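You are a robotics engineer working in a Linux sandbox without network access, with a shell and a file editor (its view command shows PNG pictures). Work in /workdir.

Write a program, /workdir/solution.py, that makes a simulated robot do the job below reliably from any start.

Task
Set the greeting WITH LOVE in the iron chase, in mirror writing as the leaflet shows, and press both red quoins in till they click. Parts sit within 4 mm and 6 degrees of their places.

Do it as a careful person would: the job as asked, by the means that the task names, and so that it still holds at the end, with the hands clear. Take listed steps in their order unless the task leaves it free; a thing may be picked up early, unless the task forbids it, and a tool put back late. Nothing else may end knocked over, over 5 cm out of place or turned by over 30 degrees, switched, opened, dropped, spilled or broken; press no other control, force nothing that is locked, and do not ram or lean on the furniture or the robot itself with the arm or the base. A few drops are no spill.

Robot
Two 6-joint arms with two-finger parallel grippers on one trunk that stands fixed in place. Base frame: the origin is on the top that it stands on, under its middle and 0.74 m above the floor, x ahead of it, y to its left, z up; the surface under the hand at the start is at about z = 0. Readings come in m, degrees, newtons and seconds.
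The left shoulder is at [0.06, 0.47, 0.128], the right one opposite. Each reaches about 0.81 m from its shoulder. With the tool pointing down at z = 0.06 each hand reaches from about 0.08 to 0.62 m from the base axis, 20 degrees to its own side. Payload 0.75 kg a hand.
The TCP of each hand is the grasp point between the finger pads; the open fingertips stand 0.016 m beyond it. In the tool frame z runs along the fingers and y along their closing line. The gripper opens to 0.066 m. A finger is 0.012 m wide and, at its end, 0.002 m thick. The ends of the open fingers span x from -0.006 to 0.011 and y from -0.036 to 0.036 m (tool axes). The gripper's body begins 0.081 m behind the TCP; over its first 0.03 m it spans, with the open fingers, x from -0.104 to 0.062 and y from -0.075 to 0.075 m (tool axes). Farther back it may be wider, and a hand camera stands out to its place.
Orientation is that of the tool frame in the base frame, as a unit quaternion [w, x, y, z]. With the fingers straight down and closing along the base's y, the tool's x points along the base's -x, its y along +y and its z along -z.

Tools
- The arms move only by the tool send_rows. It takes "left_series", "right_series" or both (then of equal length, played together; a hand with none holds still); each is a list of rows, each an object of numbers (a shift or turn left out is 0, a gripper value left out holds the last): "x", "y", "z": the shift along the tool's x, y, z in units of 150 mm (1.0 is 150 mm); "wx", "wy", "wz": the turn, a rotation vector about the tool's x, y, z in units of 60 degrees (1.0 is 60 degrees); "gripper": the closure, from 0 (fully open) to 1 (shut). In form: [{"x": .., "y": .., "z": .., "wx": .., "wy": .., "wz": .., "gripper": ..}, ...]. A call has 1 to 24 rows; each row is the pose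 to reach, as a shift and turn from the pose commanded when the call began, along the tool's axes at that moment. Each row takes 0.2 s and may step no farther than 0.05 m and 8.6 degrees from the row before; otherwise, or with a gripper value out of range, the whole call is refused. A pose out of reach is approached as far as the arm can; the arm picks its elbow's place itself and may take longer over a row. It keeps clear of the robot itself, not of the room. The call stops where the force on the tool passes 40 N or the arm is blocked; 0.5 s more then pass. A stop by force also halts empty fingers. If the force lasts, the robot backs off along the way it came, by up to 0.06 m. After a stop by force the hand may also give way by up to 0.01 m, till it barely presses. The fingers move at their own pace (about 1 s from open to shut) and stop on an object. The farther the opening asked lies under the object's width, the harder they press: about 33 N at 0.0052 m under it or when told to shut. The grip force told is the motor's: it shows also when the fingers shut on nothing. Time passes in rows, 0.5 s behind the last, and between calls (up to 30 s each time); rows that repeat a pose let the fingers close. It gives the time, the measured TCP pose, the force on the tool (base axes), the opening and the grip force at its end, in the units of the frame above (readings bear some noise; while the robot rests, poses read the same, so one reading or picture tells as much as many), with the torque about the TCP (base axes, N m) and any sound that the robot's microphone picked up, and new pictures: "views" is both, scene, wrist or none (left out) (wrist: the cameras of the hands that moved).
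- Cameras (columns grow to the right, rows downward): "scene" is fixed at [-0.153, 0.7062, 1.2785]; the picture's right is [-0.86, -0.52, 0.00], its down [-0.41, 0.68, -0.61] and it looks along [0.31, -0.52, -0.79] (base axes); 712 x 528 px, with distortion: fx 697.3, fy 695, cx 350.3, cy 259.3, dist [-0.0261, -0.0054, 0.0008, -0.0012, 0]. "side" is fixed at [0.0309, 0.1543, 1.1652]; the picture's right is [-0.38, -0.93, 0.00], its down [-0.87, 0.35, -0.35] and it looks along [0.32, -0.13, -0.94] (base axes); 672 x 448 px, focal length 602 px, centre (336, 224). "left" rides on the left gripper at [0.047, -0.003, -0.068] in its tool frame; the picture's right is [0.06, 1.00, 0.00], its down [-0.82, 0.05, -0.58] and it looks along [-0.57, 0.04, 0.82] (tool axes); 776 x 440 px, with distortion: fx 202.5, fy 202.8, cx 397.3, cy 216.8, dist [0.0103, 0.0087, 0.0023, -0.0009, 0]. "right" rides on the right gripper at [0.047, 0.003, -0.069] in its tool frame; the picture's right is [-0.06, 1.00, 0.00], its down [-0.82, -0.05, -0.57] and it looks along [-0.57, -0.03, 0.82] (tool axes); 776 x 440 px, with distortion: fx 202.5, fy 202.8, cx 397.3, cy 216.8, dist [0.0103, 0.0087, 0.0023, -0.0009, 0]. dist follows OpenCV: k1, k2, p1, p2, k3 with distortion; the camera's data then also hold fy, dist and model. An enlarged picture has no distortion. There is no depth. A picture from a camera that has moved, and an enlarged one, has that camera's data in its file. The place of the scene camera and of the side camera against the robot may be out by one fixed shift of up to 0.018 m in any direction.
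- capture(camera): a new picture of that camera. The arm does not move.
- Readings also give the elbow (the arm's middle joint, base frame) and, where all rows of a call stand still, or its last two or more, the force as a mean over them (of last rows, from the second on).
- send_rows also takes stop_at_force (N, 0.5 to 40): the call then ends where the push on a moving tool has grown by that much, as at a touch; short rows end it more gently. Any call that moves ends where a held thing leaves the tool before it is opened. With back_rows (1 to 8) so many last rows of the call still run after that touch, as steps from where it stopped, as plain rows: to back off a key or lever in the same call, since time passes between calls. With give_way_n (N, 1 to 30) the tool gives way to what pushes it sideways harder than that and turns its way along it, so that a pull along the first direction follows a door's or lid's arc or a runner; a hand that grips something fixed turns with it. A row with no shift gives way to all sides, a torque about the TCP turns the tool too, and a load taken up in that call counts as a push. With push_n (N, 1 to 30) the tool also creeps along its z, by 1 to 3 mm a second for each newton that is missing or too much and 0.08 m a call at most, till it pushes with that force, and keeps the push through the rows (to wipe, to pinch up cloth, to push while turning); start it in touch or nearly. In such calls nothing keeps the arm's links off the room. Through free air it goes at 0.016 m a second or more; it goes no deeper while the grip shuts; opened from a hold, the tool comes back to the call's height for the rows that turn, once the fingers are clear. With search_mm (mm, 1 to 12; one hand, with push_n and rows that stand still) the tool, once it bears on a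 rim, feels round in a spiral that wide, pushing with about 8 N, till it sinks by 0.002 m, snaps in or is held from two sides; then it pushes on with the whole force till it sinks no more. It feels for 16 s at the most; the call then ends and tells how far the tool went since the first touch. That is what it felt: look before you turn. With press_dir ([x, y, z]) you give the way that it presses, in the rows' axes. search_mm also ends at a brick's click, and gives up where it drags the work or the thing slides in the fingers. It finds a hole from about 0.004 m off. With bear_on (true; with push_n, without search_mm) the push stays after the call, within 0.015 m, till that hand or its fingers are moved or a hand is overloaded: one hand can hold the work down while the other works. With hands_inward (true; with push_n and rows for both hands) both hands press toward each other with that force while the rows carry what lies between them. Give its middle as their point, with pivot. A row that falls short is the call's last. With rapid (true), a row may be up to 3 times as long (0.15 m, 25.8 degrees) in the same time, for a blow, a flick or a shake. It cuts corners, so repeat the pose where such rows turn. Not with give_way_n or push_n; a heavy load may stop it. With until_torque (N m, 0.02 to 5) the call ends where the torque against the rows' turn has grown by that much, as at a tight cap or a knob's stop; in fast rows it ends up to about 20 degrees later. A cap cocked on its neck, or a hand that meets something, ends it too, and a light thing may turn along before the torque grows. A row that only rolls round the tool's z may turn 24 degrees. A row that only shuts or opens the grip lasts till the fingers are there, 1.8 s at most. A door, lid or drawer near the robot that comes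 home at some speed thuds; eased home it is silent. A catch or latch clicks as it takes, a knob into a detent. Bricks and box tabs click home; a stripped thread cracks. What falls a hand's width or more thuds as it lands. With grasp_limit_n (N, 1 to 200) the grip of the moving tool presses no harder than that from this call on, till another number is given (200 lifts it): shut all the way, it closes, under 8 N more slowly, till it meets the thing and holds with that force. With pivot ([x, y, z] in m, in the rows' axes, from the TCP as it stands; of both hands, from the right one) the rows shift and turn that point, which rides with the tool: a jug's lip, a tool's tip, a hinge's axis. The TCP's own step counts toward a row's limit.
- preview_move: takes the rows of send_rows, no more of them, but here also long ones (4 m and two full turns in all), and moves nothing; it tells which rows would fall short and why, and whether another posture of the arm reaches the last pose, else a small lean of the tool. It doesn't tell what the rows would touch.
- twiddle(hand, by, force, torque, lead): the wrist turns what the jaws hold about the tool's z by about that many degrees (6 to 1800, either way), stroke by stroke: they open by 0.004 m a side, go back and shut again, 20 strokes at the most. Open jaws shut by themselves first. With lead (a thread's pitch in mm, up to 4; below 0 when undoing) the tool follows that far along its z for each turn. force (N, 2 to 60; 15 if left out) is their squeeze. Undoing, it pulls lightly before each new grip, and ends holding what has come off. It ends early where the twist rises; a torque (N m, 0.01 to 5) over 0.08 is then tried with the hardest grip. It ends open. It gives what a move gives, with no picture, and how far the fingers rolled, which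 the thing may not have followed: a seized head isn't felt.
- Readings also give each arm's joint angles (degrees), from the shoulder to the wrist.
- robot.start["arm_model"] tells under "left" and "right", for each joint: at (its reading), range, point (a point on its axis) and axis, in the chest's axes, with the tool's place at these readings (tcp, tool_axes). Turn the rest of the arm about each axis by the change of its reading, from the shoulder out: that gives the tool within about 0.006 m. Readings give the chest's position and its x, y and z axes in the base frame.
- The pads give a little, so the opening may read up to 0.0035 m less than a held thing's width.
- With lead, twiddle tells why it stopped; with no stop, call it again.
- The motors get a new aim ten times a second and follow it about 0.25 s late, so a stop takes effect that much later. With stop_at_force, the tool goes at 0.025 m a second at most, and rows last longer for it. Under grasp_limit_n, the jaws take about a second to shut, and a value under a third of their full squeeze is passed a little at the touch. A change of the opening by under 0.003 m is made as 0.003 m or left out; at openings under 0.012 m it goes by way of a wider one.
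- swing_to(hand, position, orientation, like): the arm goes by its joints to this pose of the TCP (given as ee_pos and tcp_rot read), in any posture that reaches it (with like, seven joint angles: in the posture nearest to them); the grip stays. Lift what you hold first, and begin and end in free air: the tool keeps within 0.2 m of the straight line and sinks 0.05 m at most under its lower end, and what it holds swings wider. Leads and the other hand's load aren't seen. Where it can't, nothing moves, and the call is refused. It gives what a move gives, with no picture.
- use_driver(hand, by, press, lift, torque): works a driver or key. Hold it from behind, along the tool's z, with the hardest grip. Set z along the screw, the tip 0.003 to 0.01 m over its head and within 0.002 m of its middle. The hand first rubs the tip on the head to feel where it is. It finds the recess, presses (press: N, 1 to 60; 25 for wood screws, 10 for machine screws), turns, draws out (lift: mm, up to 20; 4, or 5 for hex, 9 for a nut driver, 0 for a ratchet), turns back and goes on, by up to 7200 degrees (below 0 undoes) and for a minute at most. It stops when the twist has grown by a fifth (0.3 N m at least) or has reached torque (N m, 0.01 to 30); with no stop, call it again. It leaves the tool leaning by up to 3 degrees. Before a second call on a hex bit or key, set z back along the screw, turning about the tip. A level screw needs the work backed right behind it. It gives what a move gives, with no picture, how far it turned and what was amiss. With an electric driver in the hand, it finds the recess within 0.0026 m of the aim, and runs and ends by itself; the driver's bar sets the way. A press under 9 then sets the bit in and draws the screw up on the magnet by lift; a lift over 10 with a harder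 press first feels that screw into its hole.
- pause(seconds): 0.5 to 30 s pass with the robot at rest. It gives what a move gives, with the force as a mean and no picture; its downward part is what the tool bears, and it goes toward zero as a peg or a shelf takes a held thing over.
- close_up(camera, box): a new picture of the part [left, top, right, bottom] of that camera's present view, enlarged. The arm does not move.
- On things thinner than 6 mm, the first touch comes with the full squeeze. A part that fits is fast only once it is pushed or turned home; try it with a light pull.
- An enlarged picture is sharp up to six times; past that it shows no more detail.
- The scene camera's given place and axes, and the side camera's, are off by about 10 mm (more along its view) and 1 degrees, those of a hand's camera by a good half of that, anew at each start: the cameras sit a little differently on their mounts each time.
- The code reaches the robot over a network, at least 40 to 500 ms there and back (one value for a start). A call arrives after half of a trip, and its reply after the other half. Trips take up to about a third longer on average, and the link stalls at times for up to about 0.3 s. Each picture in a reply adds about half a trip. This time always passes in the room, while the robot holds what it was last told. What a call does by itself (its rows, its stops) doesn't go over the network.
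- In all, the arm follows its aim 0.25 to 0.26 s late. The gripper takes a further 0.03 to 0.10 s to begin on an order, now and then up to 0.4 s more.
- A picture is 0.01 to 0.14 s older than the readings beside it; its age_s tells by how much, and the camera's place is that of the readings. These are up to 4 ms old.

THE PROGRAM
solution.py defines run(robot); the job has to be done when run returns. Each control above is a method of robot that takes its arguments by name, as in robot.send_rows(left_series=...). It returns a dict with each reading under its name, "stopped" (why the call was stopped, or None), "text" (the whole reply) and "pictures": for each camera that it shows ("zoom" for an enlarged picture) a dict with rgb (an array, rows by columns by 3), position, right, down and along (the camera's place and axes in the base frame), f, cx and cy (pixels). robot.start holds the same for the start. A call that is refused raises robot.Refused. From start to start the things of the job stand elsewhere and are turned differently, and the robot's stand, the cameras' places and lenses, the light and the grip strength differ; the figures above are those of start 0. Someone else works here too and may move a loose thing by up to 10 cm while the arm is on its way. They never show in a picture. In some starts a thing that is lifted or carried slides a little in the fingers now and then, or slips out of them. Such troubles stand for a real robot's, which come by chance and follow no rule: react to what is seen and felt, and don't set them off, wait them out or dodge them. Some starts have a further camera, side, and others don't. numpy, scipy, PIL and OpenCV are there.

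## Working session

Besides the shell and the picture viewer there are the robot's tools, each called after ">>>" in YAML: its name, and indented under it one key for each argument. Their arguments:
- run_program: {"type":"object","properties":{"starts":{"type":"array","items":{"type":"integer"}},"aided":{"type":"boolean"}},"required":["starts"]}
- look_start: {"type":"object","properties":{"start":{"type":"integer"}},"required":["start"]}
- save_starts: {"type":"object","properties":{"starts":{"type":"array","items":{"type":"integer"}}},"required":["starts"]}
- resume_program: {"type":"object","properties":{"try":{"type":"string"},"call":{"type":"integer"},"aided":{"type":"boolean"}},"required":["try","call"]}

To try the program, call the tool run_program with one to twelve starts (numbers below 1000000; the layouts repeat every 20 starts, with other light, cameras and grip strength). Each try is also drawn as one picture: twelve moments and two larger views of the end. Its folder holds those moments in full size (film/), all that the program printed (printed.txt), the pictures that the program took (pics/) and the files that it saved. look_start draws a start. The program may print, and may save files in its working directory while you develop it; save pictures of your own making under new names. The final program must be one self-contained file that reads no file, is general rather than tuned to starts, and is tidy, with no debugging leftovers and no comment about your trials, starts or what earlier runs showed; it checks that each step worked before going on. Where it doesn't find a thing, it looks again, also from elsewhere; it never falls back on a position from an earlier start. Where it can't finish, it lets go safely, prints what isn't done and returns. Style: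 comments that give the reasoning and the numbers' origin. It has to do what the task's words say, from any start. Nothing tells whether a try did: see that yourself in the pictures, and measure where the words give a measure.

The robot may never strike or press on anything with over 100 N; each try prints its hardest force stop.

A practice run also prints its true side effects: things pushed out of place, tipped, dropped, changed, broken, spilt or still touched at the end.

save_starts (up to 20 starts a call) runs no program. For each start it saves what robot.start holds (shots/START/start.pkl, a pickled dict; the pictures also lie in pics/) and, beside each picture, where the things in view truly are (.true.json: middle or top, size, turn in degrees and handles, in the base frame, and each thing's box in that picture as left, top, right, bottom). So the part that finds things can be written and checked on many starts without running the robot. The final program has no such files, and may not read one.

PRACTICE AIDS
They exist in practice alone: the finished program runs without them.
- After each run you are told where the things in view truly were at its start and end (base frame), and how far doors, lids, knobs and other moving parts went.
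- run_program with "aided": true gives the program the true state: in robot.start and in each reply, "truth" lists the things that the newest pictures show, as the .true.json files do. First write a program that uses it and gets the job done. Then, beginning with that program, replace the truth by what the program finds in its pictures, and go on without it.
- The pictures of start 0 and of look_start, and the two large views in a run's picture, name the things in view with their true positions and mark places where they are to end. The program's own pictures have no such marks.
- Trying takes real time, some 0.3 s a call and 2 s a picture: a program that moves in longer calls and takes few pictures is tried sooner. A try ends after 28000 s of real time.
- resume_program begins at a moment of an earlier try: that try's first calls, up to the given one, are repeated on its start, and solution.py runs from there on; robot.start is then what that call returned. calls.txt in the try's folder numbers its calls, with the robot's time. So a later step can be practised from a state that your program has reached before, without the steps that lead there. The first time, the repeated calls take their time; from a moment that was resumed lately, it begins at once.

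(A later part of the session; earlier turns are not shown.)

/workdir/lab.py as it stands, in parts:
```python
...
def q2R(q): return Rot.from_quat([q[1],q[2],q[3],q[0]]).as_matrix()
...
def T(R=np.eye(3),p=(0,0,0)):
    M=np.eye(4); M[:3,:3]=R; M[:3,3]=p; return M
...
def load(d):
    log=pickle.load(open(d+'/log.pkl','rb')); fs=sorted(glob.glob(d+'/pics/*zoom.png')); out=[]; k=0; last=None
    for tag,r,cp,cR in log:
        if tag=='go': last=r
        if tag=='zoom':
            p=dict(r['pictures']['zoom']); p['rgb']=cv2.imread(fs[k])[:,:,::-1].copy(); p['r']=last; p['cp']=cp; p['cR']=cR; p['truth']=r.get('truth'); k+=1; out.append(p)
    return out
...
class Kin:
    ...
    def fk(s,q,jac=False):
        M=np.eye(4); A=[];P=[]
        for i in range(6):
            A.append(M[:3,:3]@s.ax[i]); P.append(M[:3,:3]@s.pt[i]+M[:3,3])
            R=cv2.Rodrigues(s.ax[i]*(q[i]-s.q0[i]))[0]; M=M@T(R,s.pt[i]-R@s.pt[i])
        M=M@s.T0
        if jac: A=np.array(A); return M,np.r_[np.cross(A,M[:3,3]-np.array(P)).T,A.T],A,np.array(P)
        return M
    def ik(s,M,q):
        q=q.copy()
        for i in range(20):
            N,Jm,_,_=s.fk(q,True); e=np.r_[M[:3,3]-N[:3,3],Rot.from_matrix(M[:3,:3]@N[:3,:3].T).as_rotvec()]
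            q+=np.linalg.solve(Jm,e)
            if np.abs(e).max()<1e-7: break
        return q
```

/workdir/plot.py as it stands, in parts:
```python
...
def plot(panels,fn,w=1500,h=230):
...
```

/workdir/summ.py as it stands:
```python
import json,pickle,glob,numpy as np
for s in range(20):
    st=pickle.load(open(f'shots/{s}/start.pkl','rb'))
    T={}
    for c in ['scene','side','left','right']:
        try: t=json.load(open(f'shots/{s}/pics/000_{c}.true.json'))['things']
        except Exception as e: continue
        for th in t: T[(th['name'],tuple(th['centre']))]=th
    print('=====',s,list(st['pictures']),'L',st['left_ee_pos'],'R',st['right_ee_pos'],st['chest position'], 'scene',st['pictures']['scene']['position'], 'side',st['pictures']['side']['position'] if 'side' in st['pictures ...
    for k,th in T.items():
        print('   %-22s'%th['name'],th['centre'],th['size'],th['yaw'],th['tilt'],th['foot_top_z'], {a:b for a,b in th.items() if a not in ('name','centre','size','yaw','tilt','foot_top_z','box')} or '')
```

```bash
cd /workdir && cat exp_base.py && cat fit1.py && cat fit3.py && cat mont.py plot.py
```

```text
import numpy as np, cv2, pickle, time
from scipy.spatial.transform import Rotation as Rot
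def q2R(q): return Rot.from_quat([q[1],q[2],q[3],q[0]]).as_matrix()
def R2q(R):
    q=Rot.from_matrix(R).as_quat(); return [float(q[3]),float(q[0]),float(q[1]),float(q[2])]
DOWN=np.diag([-1.,1,-1])
def Rz(a): return Rot.from_euler('z',a,degrees=True).as_matrix()
def Ry(a): return Rot.from_euler('y',a,degrees=True).as_matrix()
def Rx(a): return Rot.from_euler('x',a,degrees=True).as_matrix()
class A:
    def __init__(s,robot,hand='right'):
        s.robot=robot; s.h=hand; s.r=robot.start; s.log=[]
        s.cp,s.cR=s.pose()
    def pose(s): return np.array(s.r[s.h+'_ee_pos']),q2R(s.r[s.h+'_tcp_rot'])
    def q(s): return s.r[s.h+'_joint angles']
    def note(s,tag,r):
        s.log.append((tag,{k:(v if k!='pictures' else {c:{a:b for a,b in p.items() if a!='rgb'} for c,p in v.items()}) for k,v in r.items()},s.cp.copy(),s.cR.copy()))
    def go(s,p,R=None,g=None,step=0.03,hold=0,astep=8,**kw):
        p=np.array(p,float); R=s.cR if R is None else R
        while True:
            d=s.cR.T@(p-s.cp); w=Rot.from_matrix(s.cR.T@R).as_rotvec(degrees=True)
            n=max(1,int(np.ceil(max(np.linalg.norm(d)/step,np.linalg.norm(w)/astep))))
            m=min(n,24-hold)
            rows=[]
            for i in list(range(1,m+1))+[m]*hold:
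                a=i/n; row=dict(zip(('x','y','z','wx','wy','wz'),[float(v) for v in np.r_[d*a/.15,w*a/60]]))
                if g is not None: row['gripper']=g
                rows.append(row)
            s.r=s.robot.send_rows(**{s.h+'_series':rows},**kw)
            s.cp=s.cp+s.cR@d*m/n; s.cR=s.cR@Rot.from_rotvec(w*m/n,degrees=True).as_matrix()
            s.note('go',s.r)
            if m==n or s.r['stopped']: return s.r
    def err(s):
        p,R=s.pose(); return np.round((p-s.cp)*1000,1),np.round(Rot.from_matrix(R@s.cR.T).as_rotvec(degrees=True),2)
    def zoom(s,box,cam=None):
        r=s.robot.close_up(camera=cam or s.h,box=box); s.note('zoom',r); return r
    def cap(s,cam=None):
        r=s.robot.capture(camera=cam or s.h); s.note('cap',r); return r
    def save(s): pickle.dump(s.log,open('log.pkl','wb'))
def project(p,X):
    d=np.atleast_2d(X)-p['position']
    z=d@p['along']; return np.c_[p['cx']+p['f']*(d@p['right'])/z,p['cy']+p['f']*(d@p['down'])/z]
def campose(a):
    p,R=a.pose(); s=a.robot.start; c=s['pictures'][a.h]; R0=q2R(s[a.h+'_tcp_rot']); p0=np.array(s[a.h+'_ee_pos'])
    o=dict(c); o['position']=p+R@R0.T@(c['position']-p0)
    for k in ('right','down','along'): o[k]=R@R0.T@c[k]
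    return o
def boxfor(cam,X,m,W=776,H=440):
    u=project(cam,X); lo=np.maximum(u.min(0)-m,0); hi=np.minimum(u.max(0)+m,[W,H])
    return [int(lo[0]),int(lo[1]),int(hi[0]),int(hi[1])]
from lab import *
def chase_edges(g):
    L,W,l,w,nl,nw,zt,zf,r0,r1,s0,s1=g
    E=[]
    def poly(P,z,kind):
        for i in range(len(P)): E.append((np.r_[P[i],z],np.r_[P[(i+1)%len(P)],z],kind))
    out=[(-L,-W),(L,-W),(L,W),(-L,W)]
    inn=[(-l,-w),(l,-w),(l,-nw),(nl,-nw),(nl,nw),(l,nw),(l,w),(-l,w),(-l,nw),(-nl,nw),(-nl,-nw),(-l,-nw)]
    poly(out,zt,'out'); poly(inn,zt,'in'); poly(inn,zf,'floor'); poly(out,0,'foot')
    poly([(r0,s0),(r1,s0),(r1,s1),(r0,s1)],zf,'red'); poly([(r0,-s1),(r1,-s1),(r1,-s0),(r0,-s0)],zf,'red')
    return E
g0=np.array([101,60.4,87.5,47.14,95.6,12.55,16,6,-84.6,-68.2,16.3,42.9])/1000
def init(p):
    im=p['rgb'].astype(np.float32); s=im.sum(2)+1
    green=(im[...,1]-im[...,0])/s
    grey=((np.abs(im[...,1]-im[...,0])/s<.06)&(np.abs(im[...,2]-im[...,0])/s<.06)&(s>130))
    return green
if __name__=='__main__':
  import sys
  for d in sys.argv[1:]:
    P=load(d)[:24]; Tw=T(Rz(-90),[.35,-.217,.009]); res=[]
    for k,p in enumerate(P):
        M=inv(camT(p))@Tw
        if res: M=corr@M
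        img=cv2.GaussianBlur(p['rgb'].astype(np.float32),(0,0),.8); H,W=img.shape[:2]
        ch=img/(img.sum(2,keepdims=True)+1)
        gr=np.clip((ch[...,1]-ch[...,0])/.1,0,1); rd=np.clip((ch[...,0]-ch[...,1]-.05)/.15,0,1)
        fing=cv2.dilate(cv2.morphologyEx((img.sum(2)<170).astype(np.uint8),cv2.MORPH_OPEN,np.ones((19,19))),np.ones((11,11)))
        E=chase_edges(g0)
        for R in (70,50,30,15,8,4,3,2,2):
            c=inv(M)[:3,3]; X=[];N=[];K=[];U=[];I=[];S=[]
            for i,(a,b,kind) in enumerate(E):
                t=(b-a)/np.linalg.norm(b-a); o=np.array([t[1],-t[0],0]); face=(c-a)@o
                if R>10 and kind not in('out','red'): continue
                if kind=='out' and R>10 and face>0.01: a=a*[1,1,0]; b=b*[1,1,0]
                if kind=='foot' and face<0.02: continue
                if kind=='floor' and face>-0.02: continue
                if kind in('out','foot') and i in (0,28): 
                    ss=np.r_[np.linspace(.03,.25,12),np.linspace(.75,.97,12)]
                else: ss=np.linspace(.12,.88,max(3,int(np.linalg.norm(b-a)/.004)))
                x=a+ss[:,None]*(b-a); u=proj(p,M,x); dd=proj(p,M,x+t*1e-4)-u; dd/=np.linalg.norm(dd,axis=1)[:,None]; n=np.c_[-dd[:,1],dd[:,0]]
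                if ((proj(p,M,x+o*1e-4)-u)*n).sum()<0: n=-n
                ok=(u[:,0]>3)&(u[:,0]<W-4)&(u[:,1]>3)&(u[:,1]<H-4)
                ok[ok]&=fing[u[ok,1].astype(int),u[ok,0].astype(int)]==0
                if not ok.any(): continue
                x,u,n,ss=x[ok],u[ok],n[ok],ss[ok]
                if R>10:
                    s,pr=profile(gr if kind=='out' else -rd,u,n,R); gm=np.gradient(cv2.GaussianBlur(pr,(0,0),2,sigmaY=.01),axis=1)
                else:
                    s,pr=profile(img,u,n,R+1); gm=np.linalg.norm(np.gradient(pr,axis=1),axis=2)
                j=gm[:,1:-1].argmax(1)+1; ii=np.arange(len(j)); a_,b_,c_=gm[ii,j-1],gm[ii,j],gm[ii,j+1]
                off=s[j]+.5*np.clip(.5*(a_-c_)/(a_-2*b_+c_-1e-9),-1,1); good=(b_>(.03 if R>10 else 1.5))&(b_>=a_)&(b_>=c_)
                X+=list(x[good]);N+=list(n[good]);U+=list((u+off[:,None]*n)[good]);I+=[i]*good.sum();S+=list(ss[good])
            X,N,U=map(np.array,(X,N,U))
            f=lambda v:np.r_[((proj(p,M@expm(v),X)-U)*N).sum(1),v[:3]/.01,v[3:]/.05]
            o=least_squares(f,np.zeros(6),loss='cauchy',f_scale=max(R/6,.7),x_scale=[1e-3]*3+[1e-2]*3); M=M@expm(o.x)
        corr=M@inv(inv(camT(p))@Tw)
        print(k,len(X),np.median(np.abs(o.fun)).round(2),logm(inv(corr))*[1e3,1e3,1e3,57.3,57.3,57.3])
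        res.append(dict(p={a:b for a,b in p.items() if a!='rgb'},M=M,N=N,U=U,I=np.array(I),S=np.array(S)))
        v=p['rgb'][:,:,::-1].copy()
        for a,b,kind in E:
            u=proj(p,M,np.array([a,b]))*16; cv2.line(v,tuple(u[0].astype(int)),tuple(u[1].astype(int)),(0,255,255),1,cv2.LINE_AA,4)
        cv2.imwrite(f'tmp/f{k}.png',v)
    pickle.dump(res,open(d+'/fit.pkl','wb'))
from lab import *
import sys
for s in (16,2,9):
    res=pickle.load(open(f'runs/005_start{s}/fit.pkl','rb')); st=pickle.load(open(f'shots/{s}/start.pkl','rb')); K=Kin(st)
    X0=inv(T(q2R(st['right_tcp_rot']),st['right_ee_pos']))@camT(st['pictures']['right'])
    print(s,'mount',X0[:3].ravel())
    Tw=T(Rz(-90),[.35,-.217,.009]); Q=[];C=[];QC=[];G=[];D=[]
    for r in res:
        rr=r['p']['r']; q=np.radians(rr['right_joint angles'])[J]
        q2=K.ik(camT(r['p'])@inv(X0),q); Q.append(q2); C.append(Tw@inv(r['M'])); QC.append(K.ik(T(r['p']['cR'],r['p']['cp']),q)); D.append(q2-q)
        M,Jm,A,P=K.fk(q2,True)
        pts=[(1,(P[1]+P[2])/2,.8),(2,(P[2]+P[4])/2,.9),(5,P[4]+.08*M[:3,2],1.0)]
        G.append([sum(A[j]@np.cross(c-P[j],[0,0,-9.81*m]) for k,c,m in pts if k>=j) for j in range(6)])
    Q,QC,G=map(np.array,(Q,QC,G)); print(' dq',np.degrees(np.std(D,0)),np.degrees(np.mean(D,0)))
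    print(' q-qc',np.degrees((Q-QC).mean(0)),np.degrees((Q-QC).min(0)),np.degrees((Q-QC).max(0)))
    dirn=np.sign(np.diff(np.r_[K.q0[None],Q],axis=0))
    for mode in ('off','grav','back'):
        def f(v):
            out=[]
            for q,c,g,d in zip(Q,C,G,dirn):
                qq=q+v[:6]+(v[12:18]*g if mode!='off' else 0)+(v[18:24]*d if mode=='back' else 0)
                N=expm(np.r_[v[24:27],0,0,v[27]])@K.fk(qq)@X0@expm(v[6:12])
                # error at the chase and in angle
                e=logm(inv(Tw)@N@inv(c)@Tw); out.append(e/[.0005,.0005,.0005,.003,.003,.003])
            return np.r_[np.ravel(out),v[:6]/.03,v[6:9]/.005,v[9:12]/.01,v[12:18]/.02,v[18:24]/.01,v[24:28]/.0005]
        o=least_squares(f,np.zeros(28),loss='soft_l1',f_scale=1.5,x_scale=1e-2); e=o.fun[:6*len(Q)].reshape(-1,6)*[.5,.5,.5,.172,.172,.172]; v=o.x
        print(' ',mode,'mad',1.48*np.median(np.abs(e),0),'off',np.degrees(v[:6]).round(2),'cam',(v[6:9]*1e3).round(1),np.degrees(v[9:12]).round(2))
        if mode!='off': print('      grav',np.degrees(v[12:18]).round(2),'back',np.degrees(v[18:24]).round(2),'base',(v[24:28]*1e3).round(1))
import cv2,numpy as np,sys
def mont(ims,cols,w,h,fn='tmp/a.png',labels=None):
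    ims=[cv2.resize(cv2.imread(i) if isinstance(i,str) else i,(w,h),interpolation=cv2.INTER_AREA) for i in ims]
    for k,i in enumerate(ims): cv2.putText(i,str(labels[k] if labels else k),(3,16),0,.55,(0,255,255),2)
    while len(ims)%cols: ims.append(np.zeros((h,w,3),np.uint8))
    cv2.imwrite(fn,np.vstack([np.hstack(ims[i:i+cols]) for i in range(0,len(ims),cols)]))
import numpy as np, cv2
def plot(panels,fn,w=1500,h=230):
    ims=[]
    for title,series in panels:
        im=np.full((h,w,3),255,np.uint8)
        xs=np.concatenate([s[0] for s in series]); ys=np.concatenate([s[1] for s in series]); x0,x1,y0,y1=xs.min(),xs.max(),ys.min(),ys.max()+1e-9
        for k,(x,y) in enumerate(series):
            P=np.c_[(np.array(x)-x0)/(x1-x0)*(w-60)+50,h-10-(np.array(y)-y0)/(y1-y0)*(h-20)].astype(np.int32); c=[(0,0,255),(255,0,0),(0,150,0),(0,0,0)][k%4]
            cv2.polylines(im,[P],False,c,1,cv2.LINE_AA)
            for p in P: cv2.circle(im,tuple(p),2,c,-1)
        cv2.putText(im,'%.2f'%y1,(0,14),0,.4,(0,0,0)); cv2.putText(im,'%.2f'%y0,(0,h-4),0,.4,(0,0,0)); cv2.putText(im,title+'  x %.1f..%.1f'%(x0,x1),(60,14),0,.5,(0,0,0)); im[-1]=0; ims.append(im)
    cv2.imwrite(fn,np.vstack(ims))
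```

View /workdir/start0/pics/000_scene.png

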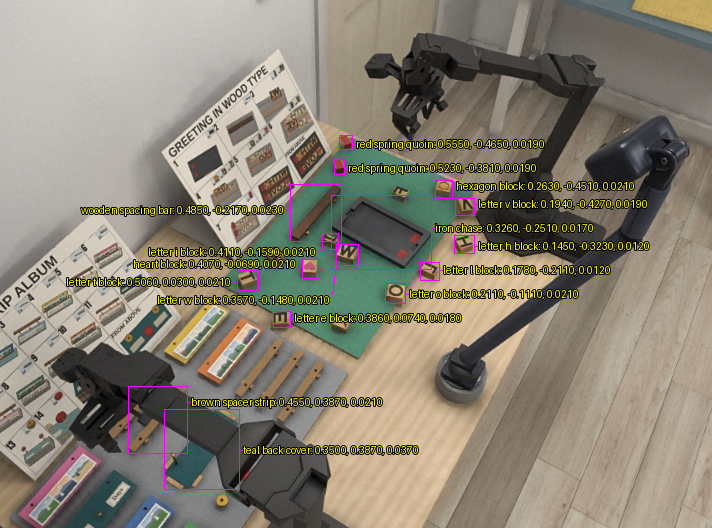

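```bash
cd /workdir && python summ.py | awk '/=====/{s=$2} s==0||s==7||s==17' | cut -c1-200; ls runs/*; cat g2.py
```

```text
===== 0 ['scene', 'right', 'left', 'side'] L [0.395, 0.4687, 0.2021] R [0.2878, -0.3043, 0.3189] [0.0001, -0.0, 0.128] scene [-0.153   0.7062  1.2785] side [0.0309 0.1543 1.1652]
   iron chase             [0.326, -0.251, 0.017] [0.202, 0.121, 0.016] -4.0 0 [0.009, 0.025] 
   wooden spacing bar     [0.485, -0.217, 0.023] [0.189, 0.024, 0.011] -90.0 0 [0.017, 0.028] 
   letter o block         [0.211, -0.111, 0.021] [0.036, 0.034, 0.023] 20.0 0 [0.009, 0.032] 
   letter t block         [0.506, 0.03, 0.021] [0.029, 0.034, 0.023] 148.0 0 [0.009, 0.032] 
   heart block            [0.407, -0.069, 0.021] [0.03, 0.034, 0.023] 27.0 0 [0.009, 0.032] 
   letter w block         [0.357, -0.148, 0.021] [0.04, 0.034, 0.023] -167.0 0 [0.009, 0.032] 
   letter e block         [0.386, 0.074, 0.018] [0.027, 0.034, 0.023] -57.0 21 [0.0, 0.036] 
   letter v block         [0.194, -0.427, 0.019] [0.033, 0.034, 0.023] 52.0 20 [0.0, 0.038] 
   letter h block         [0.145, -0.323, 0.012] [0.031, 0.034, 0.023] -39.0 0 [0.0, 0.023] 
   letter l block         [0.178, -0.211, 0.012] [0.024, 0.034, 0.023] -88.0 0 [0.0, 0.023] 
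   hexagon block          [0.263, -0.451, 0.021] [0.034, 0.034, 0.023] -75.0 0 [0.009, 0.032] 
   letter i block         [0.411, -0.159, 0.021] [0.016, 0.034, 0.023] 96.0 0 [0.009, 0.032] 
   red spring quoin       [0.523, -0.381, 0.019] [0.022, 0.033, 0.019] 44.0 0 [0.009, 0.028] 
   red spring quoin       [0.555, -0.465, 0.019] [0.022, 0.033, 0.019] -123.0 0 [0.009, 0.028] 
   brown spacer strip     [0.455, 0.387, 0.021] [0.15, 0.016, 0.004] -90.0 0 [0.019, 0.023] 
   teal back cover        [0.35, 0.387, 0.037] [0.15, 0.056, 0.055] -90.0 0 [0.009, 0.064] 
===== 7 ['scene', 'right', 'left', 'side'] L [0.2879, -0.0027, 0.2164] R [0.295, -0.3384, 0.2639] [0.0, 0.0, 0.1278] scene [-0.0041  0.2306  0.7843] side [ 0.0087 -0.4255  1.2838]
   iron chase             [0.35, -0.217, 0.017] [0.202, 0.121, 0.016] -90.0 0 [0.009, 0.025] 
   wooden spacing bar     [0.485, -0.217, 0.023] [0.189, 0.024, 0.011] -90.0 0 [0.017, 0.028] 
   letter o block         [0.393, -0.049, 0.021] [0.036, 0.034, 0.023] 122.0 0 [0.009, 0.032] 
   letter t block         [0.441, -0.189, 0.021] [0.029, 0.034, 0.023] 91.0 0 [0.009, 0.032] 
   heart block            [0.212, 0.018, 0.021] [0.03, 0.034, 0.023] -90.0 0 [0.009, 0.032] 
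   letter w block         [0.215, -0.221, 0.021] [0.04, 0.034, 0.023] -47.0 0 [0.009, 0.032] 
   letter e block         [0.497, 0.044, 0.021] [0.027, 0.034, 0.023] -162.0 0 [0.009, 0.032] 
   letter v block         [0.21, -0.124, 0.021] [0.033, 0.034, 0.023] -176.0 0 [0.009, 0.032] 
   letter h block         [0.243, -0.477, 0.021] [0.031, 0.034, 0.023] 153.0 0 [0.009, 0.032] 
   letter l block         [0.237, -0.279, 0.021] [0.024, 0.034, 0.023] 170.0 0 [0.009, 0.032] 
   hexagon block          [0.348, -0.464, 0.021] [0.034, 0.034, 0.023] -97.0 0 [0.009, 0.032] 
   letter i block         [0.499, -0.354, 0.021] [0.016, 0.034, 0.023] 81.0 0 [0.009, 0.032] 
   red spring quoin       [0.247, -0.354, 0.019] [0.022, 0.033, 0.019] -38.0 0 [0.009, 0.028] 
   red spring quoin       [0.172, -0.408, 0.011] [0.022, 0.033, 0.019] -28.0 90 [0.0, 0.022] 
   letter k block         [0.27, 0.018, 0.021] [0.028, 0.034, 0.023] -85.0 0 [0.009, 0.032] 
   letter f block         [0.344, -0.377, 0.021] [0.026, 0.034, 0.023] -88.0 0 [0.009, 0.032] 
===== 17 ['scene', 'right', 'left', 'side'] L [0.3954, 0.4696, 0.2454] R [0.2942, -0.3371, 0.2515] [0.0001, -0.0002, 0.128] scene [0.0801 0.6051 0.8694] side [0.0244 0.0528 1.0857]
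   iron chase             [0.27, -0.219, 0.017] [0.202, 0.121, 0.016] 55.0 0 [0.009, 0.025] 
   wooden spacing bar     [0.477, -0.21, 0.023] [0.189, 0.024, 0.011] -90.0 0 [0.017, 0.028] 
   letter o block         [0.371, 0.066, 0.021] [0.036, 0.034, 0.023] 18.0 0 [0.009, 0.032] 
   letter t block         [0.427, -0.174, 0.021] [0.029, 0.034, 0.023] -13.0 0 [0.009, 0.032] 
   heart block            [0.436, 0.041, 0.021] [0.03, 0.034, 0.023] -70.0 0 [0.009, 0.032] 
   letter w block         [0.529, -0.178, 0.021] [0.04, 0.034, 0.023] 171.0 0 [0.009, 0.032] 
   letter e block         [0.184, -0.024, 0.019] [0.027, 0.034, 0.023] 64.0 22 [0.0, 0.037] 
   letter v block         [0.174, -0.388, 0.017] [0.033, 0.034, 0.023] 120.0 14 [0.0, 0.033] 
   letter h block         [0.301, -0.45, 0.021] [0.031, 0.034, 0.023] 81.0 0 [0.009, 0.032] 
   letter l block         [0.277, -0.392, 0.021] [0.024, 0.034, 0.023] -159.0 0 [0.009, 0.032] 
   hexagon block          [0.429, -0.295, 0.021] [0.034, 0.034, 0.023] 61.0 0 [0.009, 0.032] 
   letter i block         [0.223, -0.407, 0.021] [0.016, 0.034, 0.023] -178.0 0 [0.009, 0.032] 
   red spring quoin       [0.439, -0.37, 0.019] [0.022, 0.033, 0.019] 58.0 0 [0.009, 0.028] 
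   red spring quoin       [0.413, -0.426, 0.019] [0.022, 0.033, 0.019] -47.0 0 [0.009, 0.028] 
   letter f block         [0.336, -0.37, 0.021] [0.026, 0.034, 0.023] -88.0 0 [0.009, 0.032] 
   brown spacer strip     [0.455, 0.387, 0.021] [0.15, 0.016, 0.004] -90.0 0 [0.019, 0.023] 
runs/002_start7:
calls.txt
film
film.png
leaf_a.png
leaf_all.png
leaf_b.png
leaf_c.png
leaf_d.png
pics
printed.txt
side_a.png
solution.py

runs/003_start13:
bar.png
calls.txt
chase.png
film
film.png
p0.png
p1.png
p2.png
p3.png
p4.png
p5.png
p6.png
p7.png
p8.png
pics
printed.txt
q.png
solution.py

runs/004_start16:
calls.txt
film
film.png
log.pkl
pics
printed.txt
solution.py

runs/005_start16:
calls.txt
film
film.png
fit.pkl
log.pkl
pics
printed.txt
solution.py

runs/005_start2:
calls.txt
film
film.png
fit.pkl
log.pkl
pics
printed.txt
solution.py

runs/005_start9:
calls.txt
film
film.png
fit.pkl
log.pkl
pics
printed.txt
solution.py

runs/006_start16:
calls.txt
film
film.png
id.pkl
pics
printed.txt
solution.py

runs/007_start13:
calls.txt
film
film.png
log.pkl
names.pkl
pics
printed.txt
solution.py

runs/007_start2:
calls.txt
film
film.png
log.pkl
names.pkl
pics
printed.txt
solution.py

runs/008_start13:
calls.txt
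film
film.png
log.pkl
pics
printed.txt
solution.py

runs/009_start7:
calls.txt
film
film.png
log.pkl
pics
printed.txt
solution.py
from lab import *
from mont import mont
A=load('runs/007_start13'); B=load('runs/007_start2'); C=load('runs/008_start13')
items=[('H',A[0],31,73,(.489,-.468)),('I',A[4],16,-9,(.474,-.379)),('F',A[6],26,-86,None),('hex',A[8],34,-93,0),('L',A[10],24,29,0),('V',B[0],33,18,0),('O',B[2],36,-55,0),('T',B[4],29,-81,0),('E',B[6],27,180,0),('heart',C[4],30,-81,0),('W',C[6],40,119,0),('K',C[8],28,-83,0),('N',C[1],31,-90,0)]
ims=[];out={}
for name,p,w,yaw,_ in items:
    img=cv2.GaussianBlur(p['rgb'].astype(np.float32),(0,0),1); ch=(img[...,0]-img[...,1])/(img.sum(2)+1)
    m=(ch>-.02).astype(np.uint8); m=cv2.morphologyEx(m,cv2.MORPH_OPEN,np.ones((5,5)))
    n,lab,st,ce=cv2.connectedComponentsWithStats(m); k=min([i for i in range(1,n) if st[i,4]>3000],key=lambda i:np.hypot(*(ce[i]-[400,220])))
    Cm=camT(p); u=ce[k]+([0,35] if name=='N' else 0); d=Cm[:3,:3]@[(u[0]-p['cx'])/p['f'],(u[1]-p['cy'])/p['f'],1]; c=Cm[:3,3]+d*(.03-Cm[2,3])/d[2]
    M=inv(Cm)@T(Rz(yaw),c); M0=M.copy(); hw=w/2000; V=np.array([[-hw,-.017,0],[hw,-.017,0],[hw,.017,0],[-hw,.017,0]])
    gr=np.clip((ch+.09)/.15,0,1); 
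    if name=='N': gr=np.clip(img[...,0]/160,0,1)
    for R in (40,25,15,8,4,3,3):
        X=[];N=[];U=[]
        for i in range(4):
            a,b=V[i],V[(i+1)%4]; t=(b-a)/np.linalg.norm(b-a); o=np.array([t[1],-t[0],0]); x=a+np.linspace(.1,.9,25)[:,None]*(b-a)
            u=proj(p,M,x); dd=proj(p,M,x+t*1e-4)-u; dd/=np.linalg.norm(dd,axis=1)[:,None]; nn=np.c_[-dd[:,1],dd[:,0]]
            if ((proj(p,M,x+o*1e-4)-u)*nn).sum()<0: nn=-nn
            s,pr=profile(gr if R>10 else img[...,0],u,nn,R); gm=-np.gradient(pr,axis=1); j=gm.argmax(1)
            X+=list(x);N+=list(nn);U+=list(u+s[j][:,None]*nn)
        X,N,U=map(np.array,(X,N,U))
        f=lambda v:np.r_[((proj(p,M@expm(v),X)-U)*N).sum(1),logm(inv(M0)@M@expm(v))[3:5]/.02]
        M=M@expm(least_squares(f,np.zeros(6),loss='cauchy',f_scale=max(R/6,.7),x_scale=[1e-3]*3+[1e-2]*3).x)
    a,b=np.meshgrid(np.arange(-22,22,.1)+.05,-np.arange(-20,20,.1)-.05); u=proj(p,M,np.c_[a.ravel(),b.ravel(),np.full(a.size,2.)]/1000)
    im=cv2.remap(p['rgb'][:,:,::-1],u[:,0].reshape(a.shape).astype(np.float32),u[:,1].reshape(a.shape).astype(np.float32),cv2.INTER_CUBIC)
    out[name]=(im.copy(),w,M,p)
    f=cv2.GaussianBlur(im.astype(np.float32),(0,0),1); v=f[...,2] if name not in('hex','heart') else f[...,1]/f[...,2]*255
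    ins=(abs(a)<w/2-.7)&(abs(b)<16.3); th=cv2.threshold(v[ins].astype(np.uint8),0,255,cv2.THRESH_OTSU)[0]; g=((v<th)&ins).astype(np.uint8)
    for c in cv2.findContours(g,cv2.RETR_LIST,cv2.CHAIN_APPROX_NONE)[0]:
        if len(c)>150:
            P=cv2.approxPolyDP(c,4 if name not in('O','heart') else 2.5,True)[:,0]; print(name,' '.join('%.1f,%.1f'%(a[y,x],b[y,x]) for x,y in P)); cv2.polylines(im,[P],True,(0,255,255))
    ims.append(im)
pickle.dump(out,open('tmp/glyph.pkl','wb'))
mont(ims,5,330,300,labels=[i[0] for i in items])
```

```bash
cd /workdir && cat runs/006_start16/solution.py | tail -42; cat id2.py; python id2.py | tail -30; python -c "
import pickle,numpy as np
np.set_printoptions(suppress=True,precision=4)
st=pickle.load(open('shots/0/start.pkl','rb')); print(st['arm_model']['right']); print(st.keys()); print({k:v for k,v in st['pictures']['right'].items() if k!='rgb'})"
```

```text
def expm(v): return T(Rot.from_rotvec(v[3:]).as_matrix(),v[:3])
def logm(M): return np.r_[M[:3,3],Rot.from_matrix(M[:3,:3]).as_rotvec()]
inv=np.linalg.inv
J=[0,1,3,4,5,6]
class Kin:
    def __init__(s,st,h='right'):
        m=st['arm_model'][h]; s.q0=np.radians(m['at'])[J]; s.ax=np.array(m['axis'])[J]; s.ax/=np.linalg.norm(s.ax,axis=1)[:,None]
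        s.pt=np.array(m['point'])[J]+[0,0,.128]; R=np.array(m['tool_axes']).T; u,_,v=np.linalg.svd(R); s.T0=T(u@v,np.array(m['tcp'])+[0,0,.128])
    def fk(s,q,jac=False):
        M=np.eye(4); A=[];P=[]
        for i in range(6):
            A.append(M[:3,:3]@s.ax[i]); P.append(M[:3,:3]@s.pt[i]+M[:3,3])
            R=cv2.Rodrigues(s.ax[i]*(q[i]-s.q0[i]))[0]; M=M@T(R,s.pt[i]-R@s.pt[i])
        M=M@s.T0
        if jac: A=np.array(A); return M,np.r_[np.cross(A,M[:3,3]-np.array(P)).T,A.T],A,np.array(P)
        return M
    def ik(s,M,q):
        q=q.copy()
        for i in range(20):
            N,Jm,_,_=s.fk(q,True); e=np.r_[M[:3,3]-N[:3,3],Rot.from_matrix(M[:3,:3]@N[:3,:3].T).as_rotvec()]
            q+=np.linalg.solve(Jm,e)
            if np.abs(e).max()<1e-7: break
        return q
def run(robot):
    a=A(robot); K=Kin(robot.start); out=[]
    a.go([0.37,-0.217,0.07],Rz(-90)@DOWN,hold=3)
    qc=K.ik(T(a.cR,a.cp),np.radians(a.q())[J])
    def rec(tag):
        out.append((tag,a.r['time_s'],qc.copy(),a.q(),a.r['right_ee_pos'],a.r['right_tcp_rot'],a.r['right_force']))
    def step(d,tag,hold=0):
        nonlocal qc
        qc=qc+np.radians(d); M=K.fk(qc); a.go(M[:3,3],M[:3,:3],hold=hold); rec(tag)
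    def wait(n):
        for i in range(n): a.r=robot.pause(seconds=.5); rec('wait')
    rec('a'); wait(6)
    s=np.array([1,1,-1,1,-1,1.])
    for sg,n in ((1,35),(-1,70),(1,45)):
        for i in range(n): step(sg*.05*s,'ramp')
        wait(4)
    for d in (1,.3,.3,-2,-.3,-.3,3,-3):
        step(d*s,'step'); wait(6)
    pickle.dump(out,open('id.pkl','wb'))
from lab import *; from plot import plot
d=sorted(glob.glob('runs/*/id.pkl'))[-1]; o=pickle.load(open(d,'rb')); K=Kin(pickle.load(open('shots/16/start.pkl','rb')))
t=np.array([x[1] for x in o]); E=[];F=[];D=[]
for x in o:
    M=K.fk(x[2]); R=q2R(x[5]); E.append(np.r_[(x[4]-M[:3,3])*1e3,Rot.from_matrix(R@M[:3,:3].T).as_rotvec(degrees=True)]); F.append(x[6])
    D.append((K.fk(np.radians(x[3])[J])[:3,3]-x[4])*1e3)
E=np.array(E);F=np.array(F); print(np.std(D,0),np.mean(D,0))
plot([('e%d'%j,[(t,E[:,j])]+([(t,F[:,j]/2)] if j<3 else [])) for j in range(6)],'tmp/a.png',h=200)
[0.228 0.244 0.272] [ 0.03  -0.039  0.032]
{'at': [35.96, -11.72, 0.0, 85.31, 0.14, 107.39, 35.81], 'range': [[-175.0, 175.0], [-104.0, 70.0], [0.0, 0.0], [2.0, 178.0], [-175.0, 175.0], [-105.0, 126.0], [-175.0, 175.0]], 'point': [[0.06, -0.47, -0.048], [0.06, -0.47, 0.0], [0.06, -0.47, 0.0], [0.0579, -0.4716, 0.3059], [0.2131, -0.3589, 0.3624], [0.2908, -0.3026, 0.3906], [0.2892, -0.3034, 0.2859]], 'axis': [[0.0, 0.0, 1.0], [-0.5873, 0.8094, 0.0], [0.0, 0.0, 0.0], [-0.5873, 0.8094, 0.0], [0.7764, 0.5633, 0.2826], [-0.5878, 0.809, 0.0023], [-0.0151, -0.0081, -0.9999]], 'slides': [False, False, False, False, False, False, False], 'tcp': [0.2878, -0.3042, 0.1909], 'tool_axes': [[-0.9999, -0.0025, 0.0143], [-0.0026, 1.0, -0.0081], [-0.0143, -0.0081, -0.9999]]}
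dict_keys(['stopped', 'text', 'time_s', 'left_ee_pos', 'left_tcp_rot', 'left_force', 'left_wrist_torque', 'left_gripper_width', 'left_grip_force', 'left_joint angles', 'left_elbow', 'right_ee_pos', 'right_tcp_rot', 'right_force', 'right_wrist_torque', 'right_gripper_width', 'right_grip_force', 'right_joint angles', 'right_elbow', 'chest position', 'chest axes', 'pictures', 'arm_model'])
{'position': array([ 0.2408, -0.3002,  0.3875]), 'right': array([ 0.0554,  0.9984, -0.0089]), 'down': array([ 0.8257, -0.0408,  0.5627]), 'along': array([ 0.5614, -0.0385, -0.8266]), 'f': 202.5, 'cx': 397.3, 'cy': 216.8, 'fy': 202.8, 'dist': array([ 0.0103,  0.0087,  0.0023, -0.0009,  0.    ]), 'model': 'radial', 'age_s': 0.103}
```

View /workdir/tmp/a.png

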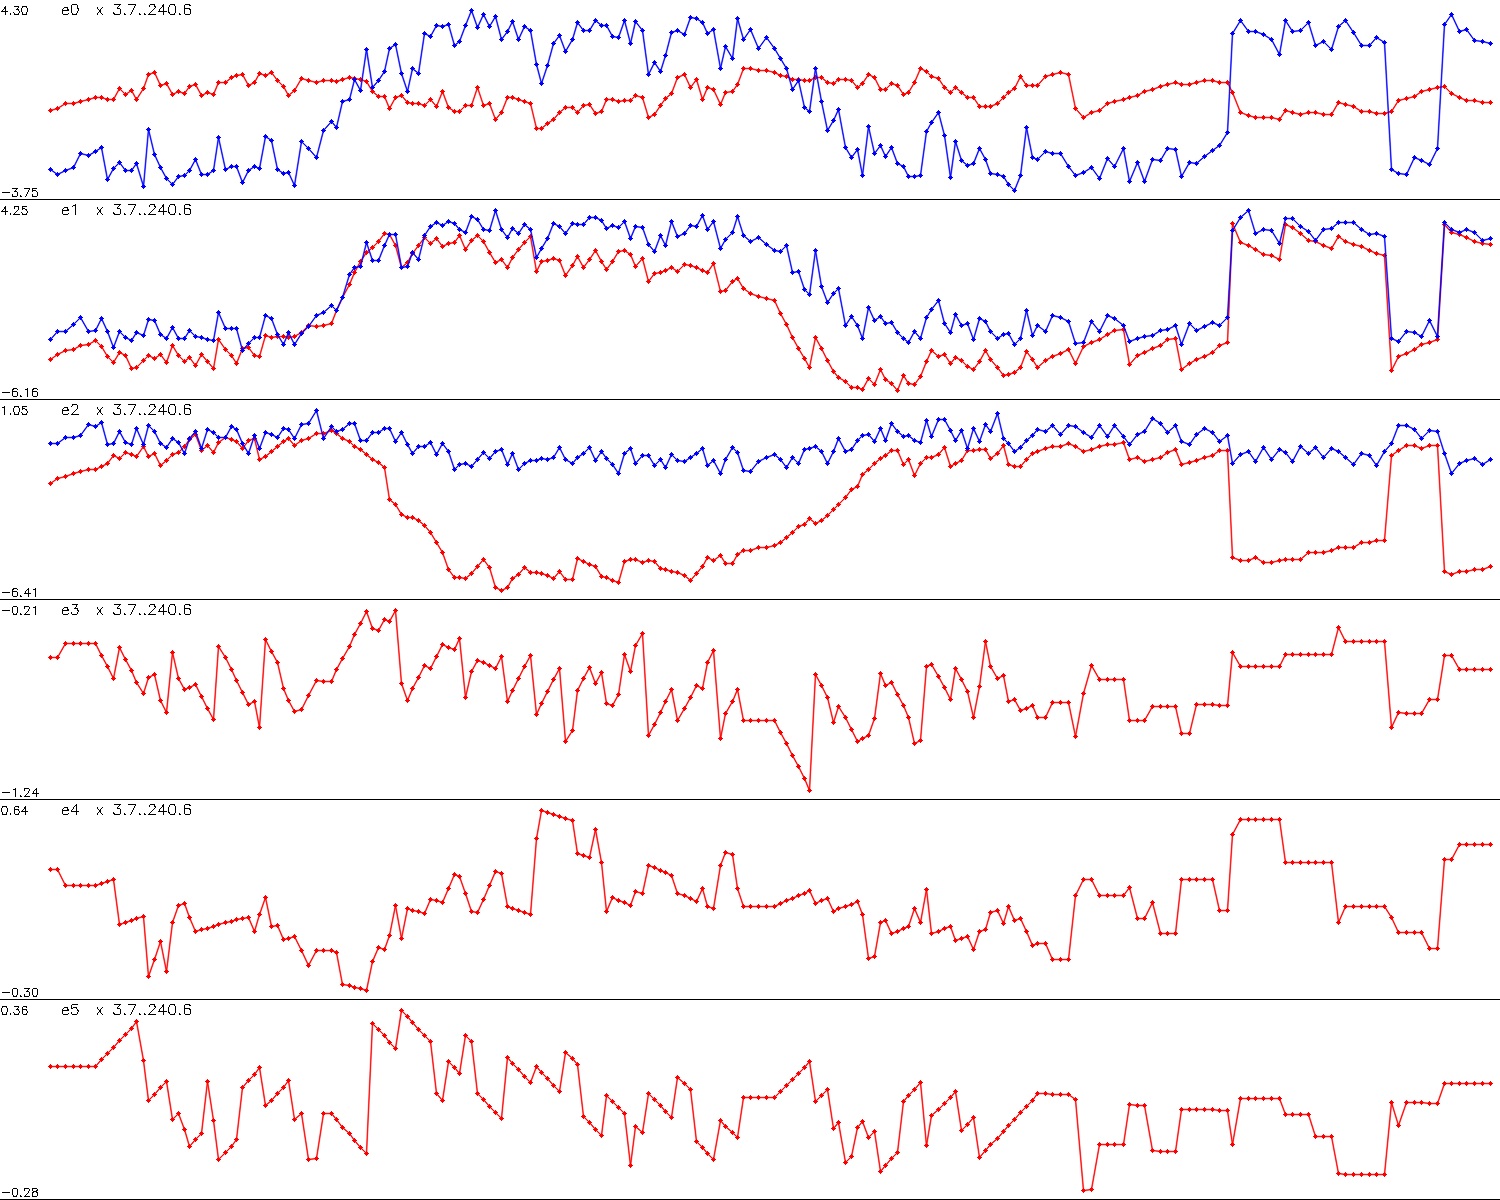

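```bash
cd /workdir && python - <<'E'
from lab import *; from plot import plot
o=pickle.load(open('runs/006_start16/id.pkl','rb')); K=Kin(pickle.load(open('shots/16/start.pkl','rb')))
t=np.array([x[1] for x in o]); QC=np.degrees([x[2] for x in o]); Q=np.array([np.degrees(K.ik(T(q2R(x[5]),x[4]),x[2])) for x in o])
plot([('q%d'%j,[(t,Q[:,j]),(t,QC[:,j])]) for j in range(6)],'tmp/b.png',h=200)
# stiffness from torque
log=pickle.load(open('runs/005_start2/log.pkl','rb')); K=Kin(pickle.load(open('shots/2/start.pkl','rb')))
for s in (2,9,16):
  log=pickle.load(open(f'runs/005_start{s}/log.pkl','rb')); K=Kin(pickle.load(open(f'shots/{s}/start.pkl','rb')))
  D=[];TA=[]
  for tag,r,cp,cR in log:
    if tag!='go': continue
    q=K.ik(T(q2R(r['right_tcp_rot']),r['right_ee_pos']),np.radians(r['right_joint angles'])[J]); qc=K.ik(T(cR,cp),q); _,Jm,_,_=K.fk(q,True)
    D.append(qc-q); TA.append(-Jm.T@np.r_[r['right_force'],r['right_wrist_torque']])
  D=np.array(D);TA=np.array(TA)
  print(s,[np.polyfit(D[:,j],TA[:,j],1).round(2) for j in range(6)],[np.corrcoef(D[:,j],TA[:,j])[0,1].round(2) for j in range(6)])
E
```

```text
2 [array([38.97,  0.03]), array([-11.99,  -0.35]), array([233.67,   0.07]), array([ 9.37, -0.09]), array([-152.85,   -0.41]), array([13.3 ,  0.03])] [np.float64(0.63), np.float64(-0.19), np.float64(0.86), np.float64(0.16), np.float64(-0.39), np.float64(0.87)]
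9 [array([40.29,  0.  ]), array([-10.25,  -0.32]), array([240.92,  -1.07]), array([-2.98, -0.  ]), array([24.74,  0.13]), array([11.19,  0.  ])] [np.float64(0.67), np.float64(-0.13), np.float64(0.75), np.float64(-0.06), np.float64(0.06), np.float64(0.88)]
16 [array([43.34,  0.01]), array([-24.7 ,  -0.45]), array([295.75,   0.01]), array([10.79, -0.09]), array([-34.88,  -0.11]), array([19.62,  0.04])] [np.float64(0.65), np.float64(-0.28), np.float64(0.87), np.float64(0.16), np.float64(-0.08), np.float64(0.89)]
```

View /workdir/tmp/b.png

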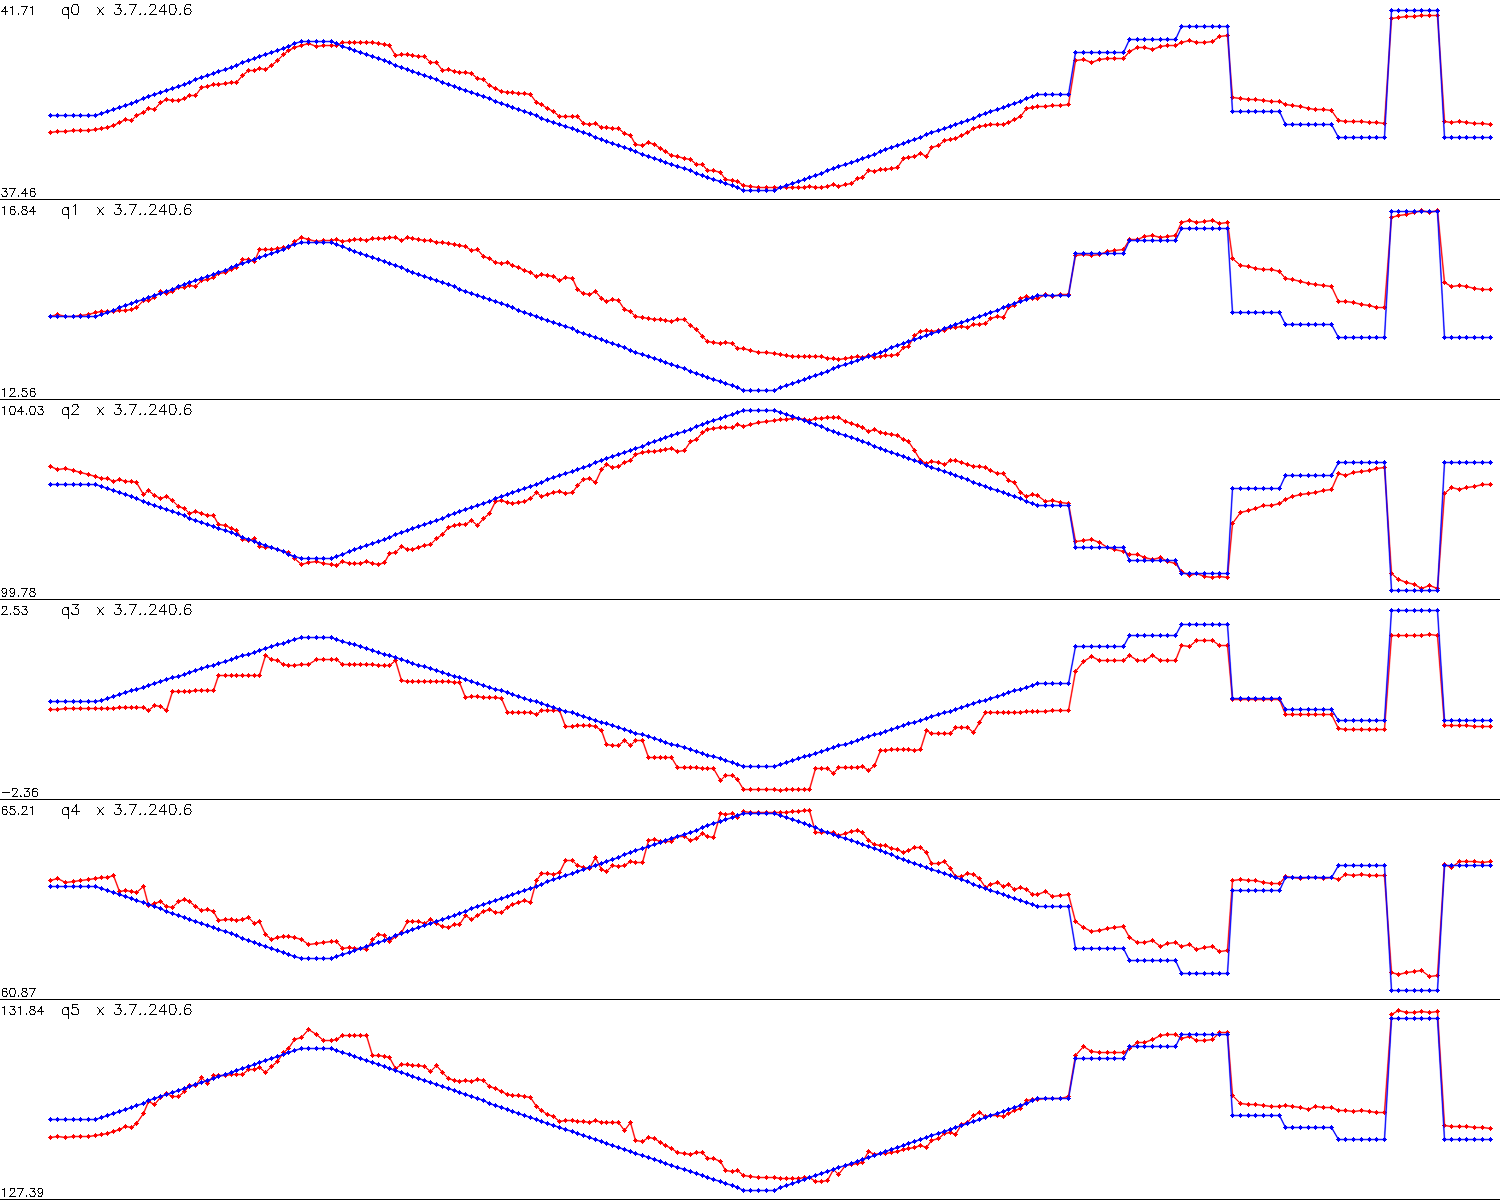

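```bash
cd /workdir && python - <<'E'
from lab import *; from plot import plot
o=pickle.load(open('runs/006_start16/id.pkl','rb')); K=Kin(pickle.load(open('shots/16/start.pkl','rb')))
t=np.array([x[1] for x in o]); QC=np.degrees([x[2] for x in o]); Q=np.array([np.degrees(K.ik(T(q2R(x[5]),x[4]),x[2])) for x in o]); QJ=np.array([np.array(x[3])[J] for x in o])
print((Q-QJ).std(0))
plot([('q%d'%j,[(t,Q[:,j]-QC[:,j]),(t,QJ[:,j]-QC[:,j])]) for j in range(6)],'tmp/b.png',h=170,w=1300)
for x in o[20:36]: print(x[3],x[4],x[5])
E
```

```text
[0.039 0.045 0.054 0.053 0.064 0.069]
[39.6, 15.0, 0.0, 101.8, 0.3, 63.0, 129.7] [0.3706, -0.212, 0.0677] [-0.002, 0.709, 0.705, 0.002]
[39.6, 15.0, 0.0, 101.7, 0.3, 63.0, 129.8] [0.3705, -0.2117, 0.0678] [-0.002, 0.71, 0.705, 0.002]
[39.7, 15.0, 0.0, 101.7, 0.3, 62.9, 130.0] [0.3708, -0.2108, 0.068] [-0.002, 0.71, 0.704, 0.003]
[39.7, 15.0, 0.0, 101.6, 0.3, 62.9, 130.0] [0.3709, -0.2106, 0.0681] [-0.002, 0.71, 0.704, 0.004]
[39.9, 15.1, 0.0, 101.6, 0.3, 62.7, 130.1] [0.3704, -0.2093, 0.0673] [-0.002, 0.71, 0.704, 0.004]
[39.9, 15.1, 0.0, 101.6, 0.3, 62.7, 130.2] [0.3705, -0.2091, 0.0674] [-0.002, 0.709, 0.705, 0.004]
[39.9, 15.2, 0.0, 101.6, 0.3, 62.7, 130.2] [0.3704, -0.2088, 0.067] [-0.002, 0.71, 0.704, 0.004]
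[40.0, 15.3, 0.0, 101.3, 0.7, 62.5, 130.2] [0.3709, -0.2065, 0.0673] [-0.005, 0.711, 0.703, 0.007]
[40.0, 15.3, 0.0, 101.3, 0.8, 62.5, 130.2] [0.3709, -0.2064, 0.0674] [-0.005, 0.711, 0.703, 0.007]
[40.0, 15.4, 0.0, 101.3, 0.8, 62.5, 130.2] [0.3711, -0.2061, 0.0672] [-0.005, 0.711, 0.703, 0.007]
[40.0, 15.4, 0.0, 101.3, 0.8, 62.5, 130.2] [0.3712, -0.2059, 0.067] [-0.005, 0.711, 0.703, 0.007]
[40.1, 15.6, 0.0, 101.1, 0.8, 62.5, 130.2] [0.3712, -0.2044, 0.0666] [-0.005, 0.71, 0.704, 0.007]
[40.3, 15.6, 0.0, 101.0, 0.8, 62.5, 130.4] [0.3707, -0.2037, 0.0668] [-0.005, 0.71, 0.704, 0.007]
[40.3, 15.6, 0.0, 101.0, 0.8, 62.5, 130.4] [0.3708, -0.2035, 0.0668] [-0.005, 0.71, 0.704, 0.008]
[40.3, 15.9, 0.0, 100.8, 0.8, 62.5, 130.4] [0.3712, -0.2029, 0.0658] [-0.005, 0.71, 0.704, 0.007]
[40.4, 15.9, 0.0, 100.8, 1.2, 62.2, 130.5] [0.3711, -0.201, 0.0658] [-0.009, 0.711, 0.703, 0.01]
```

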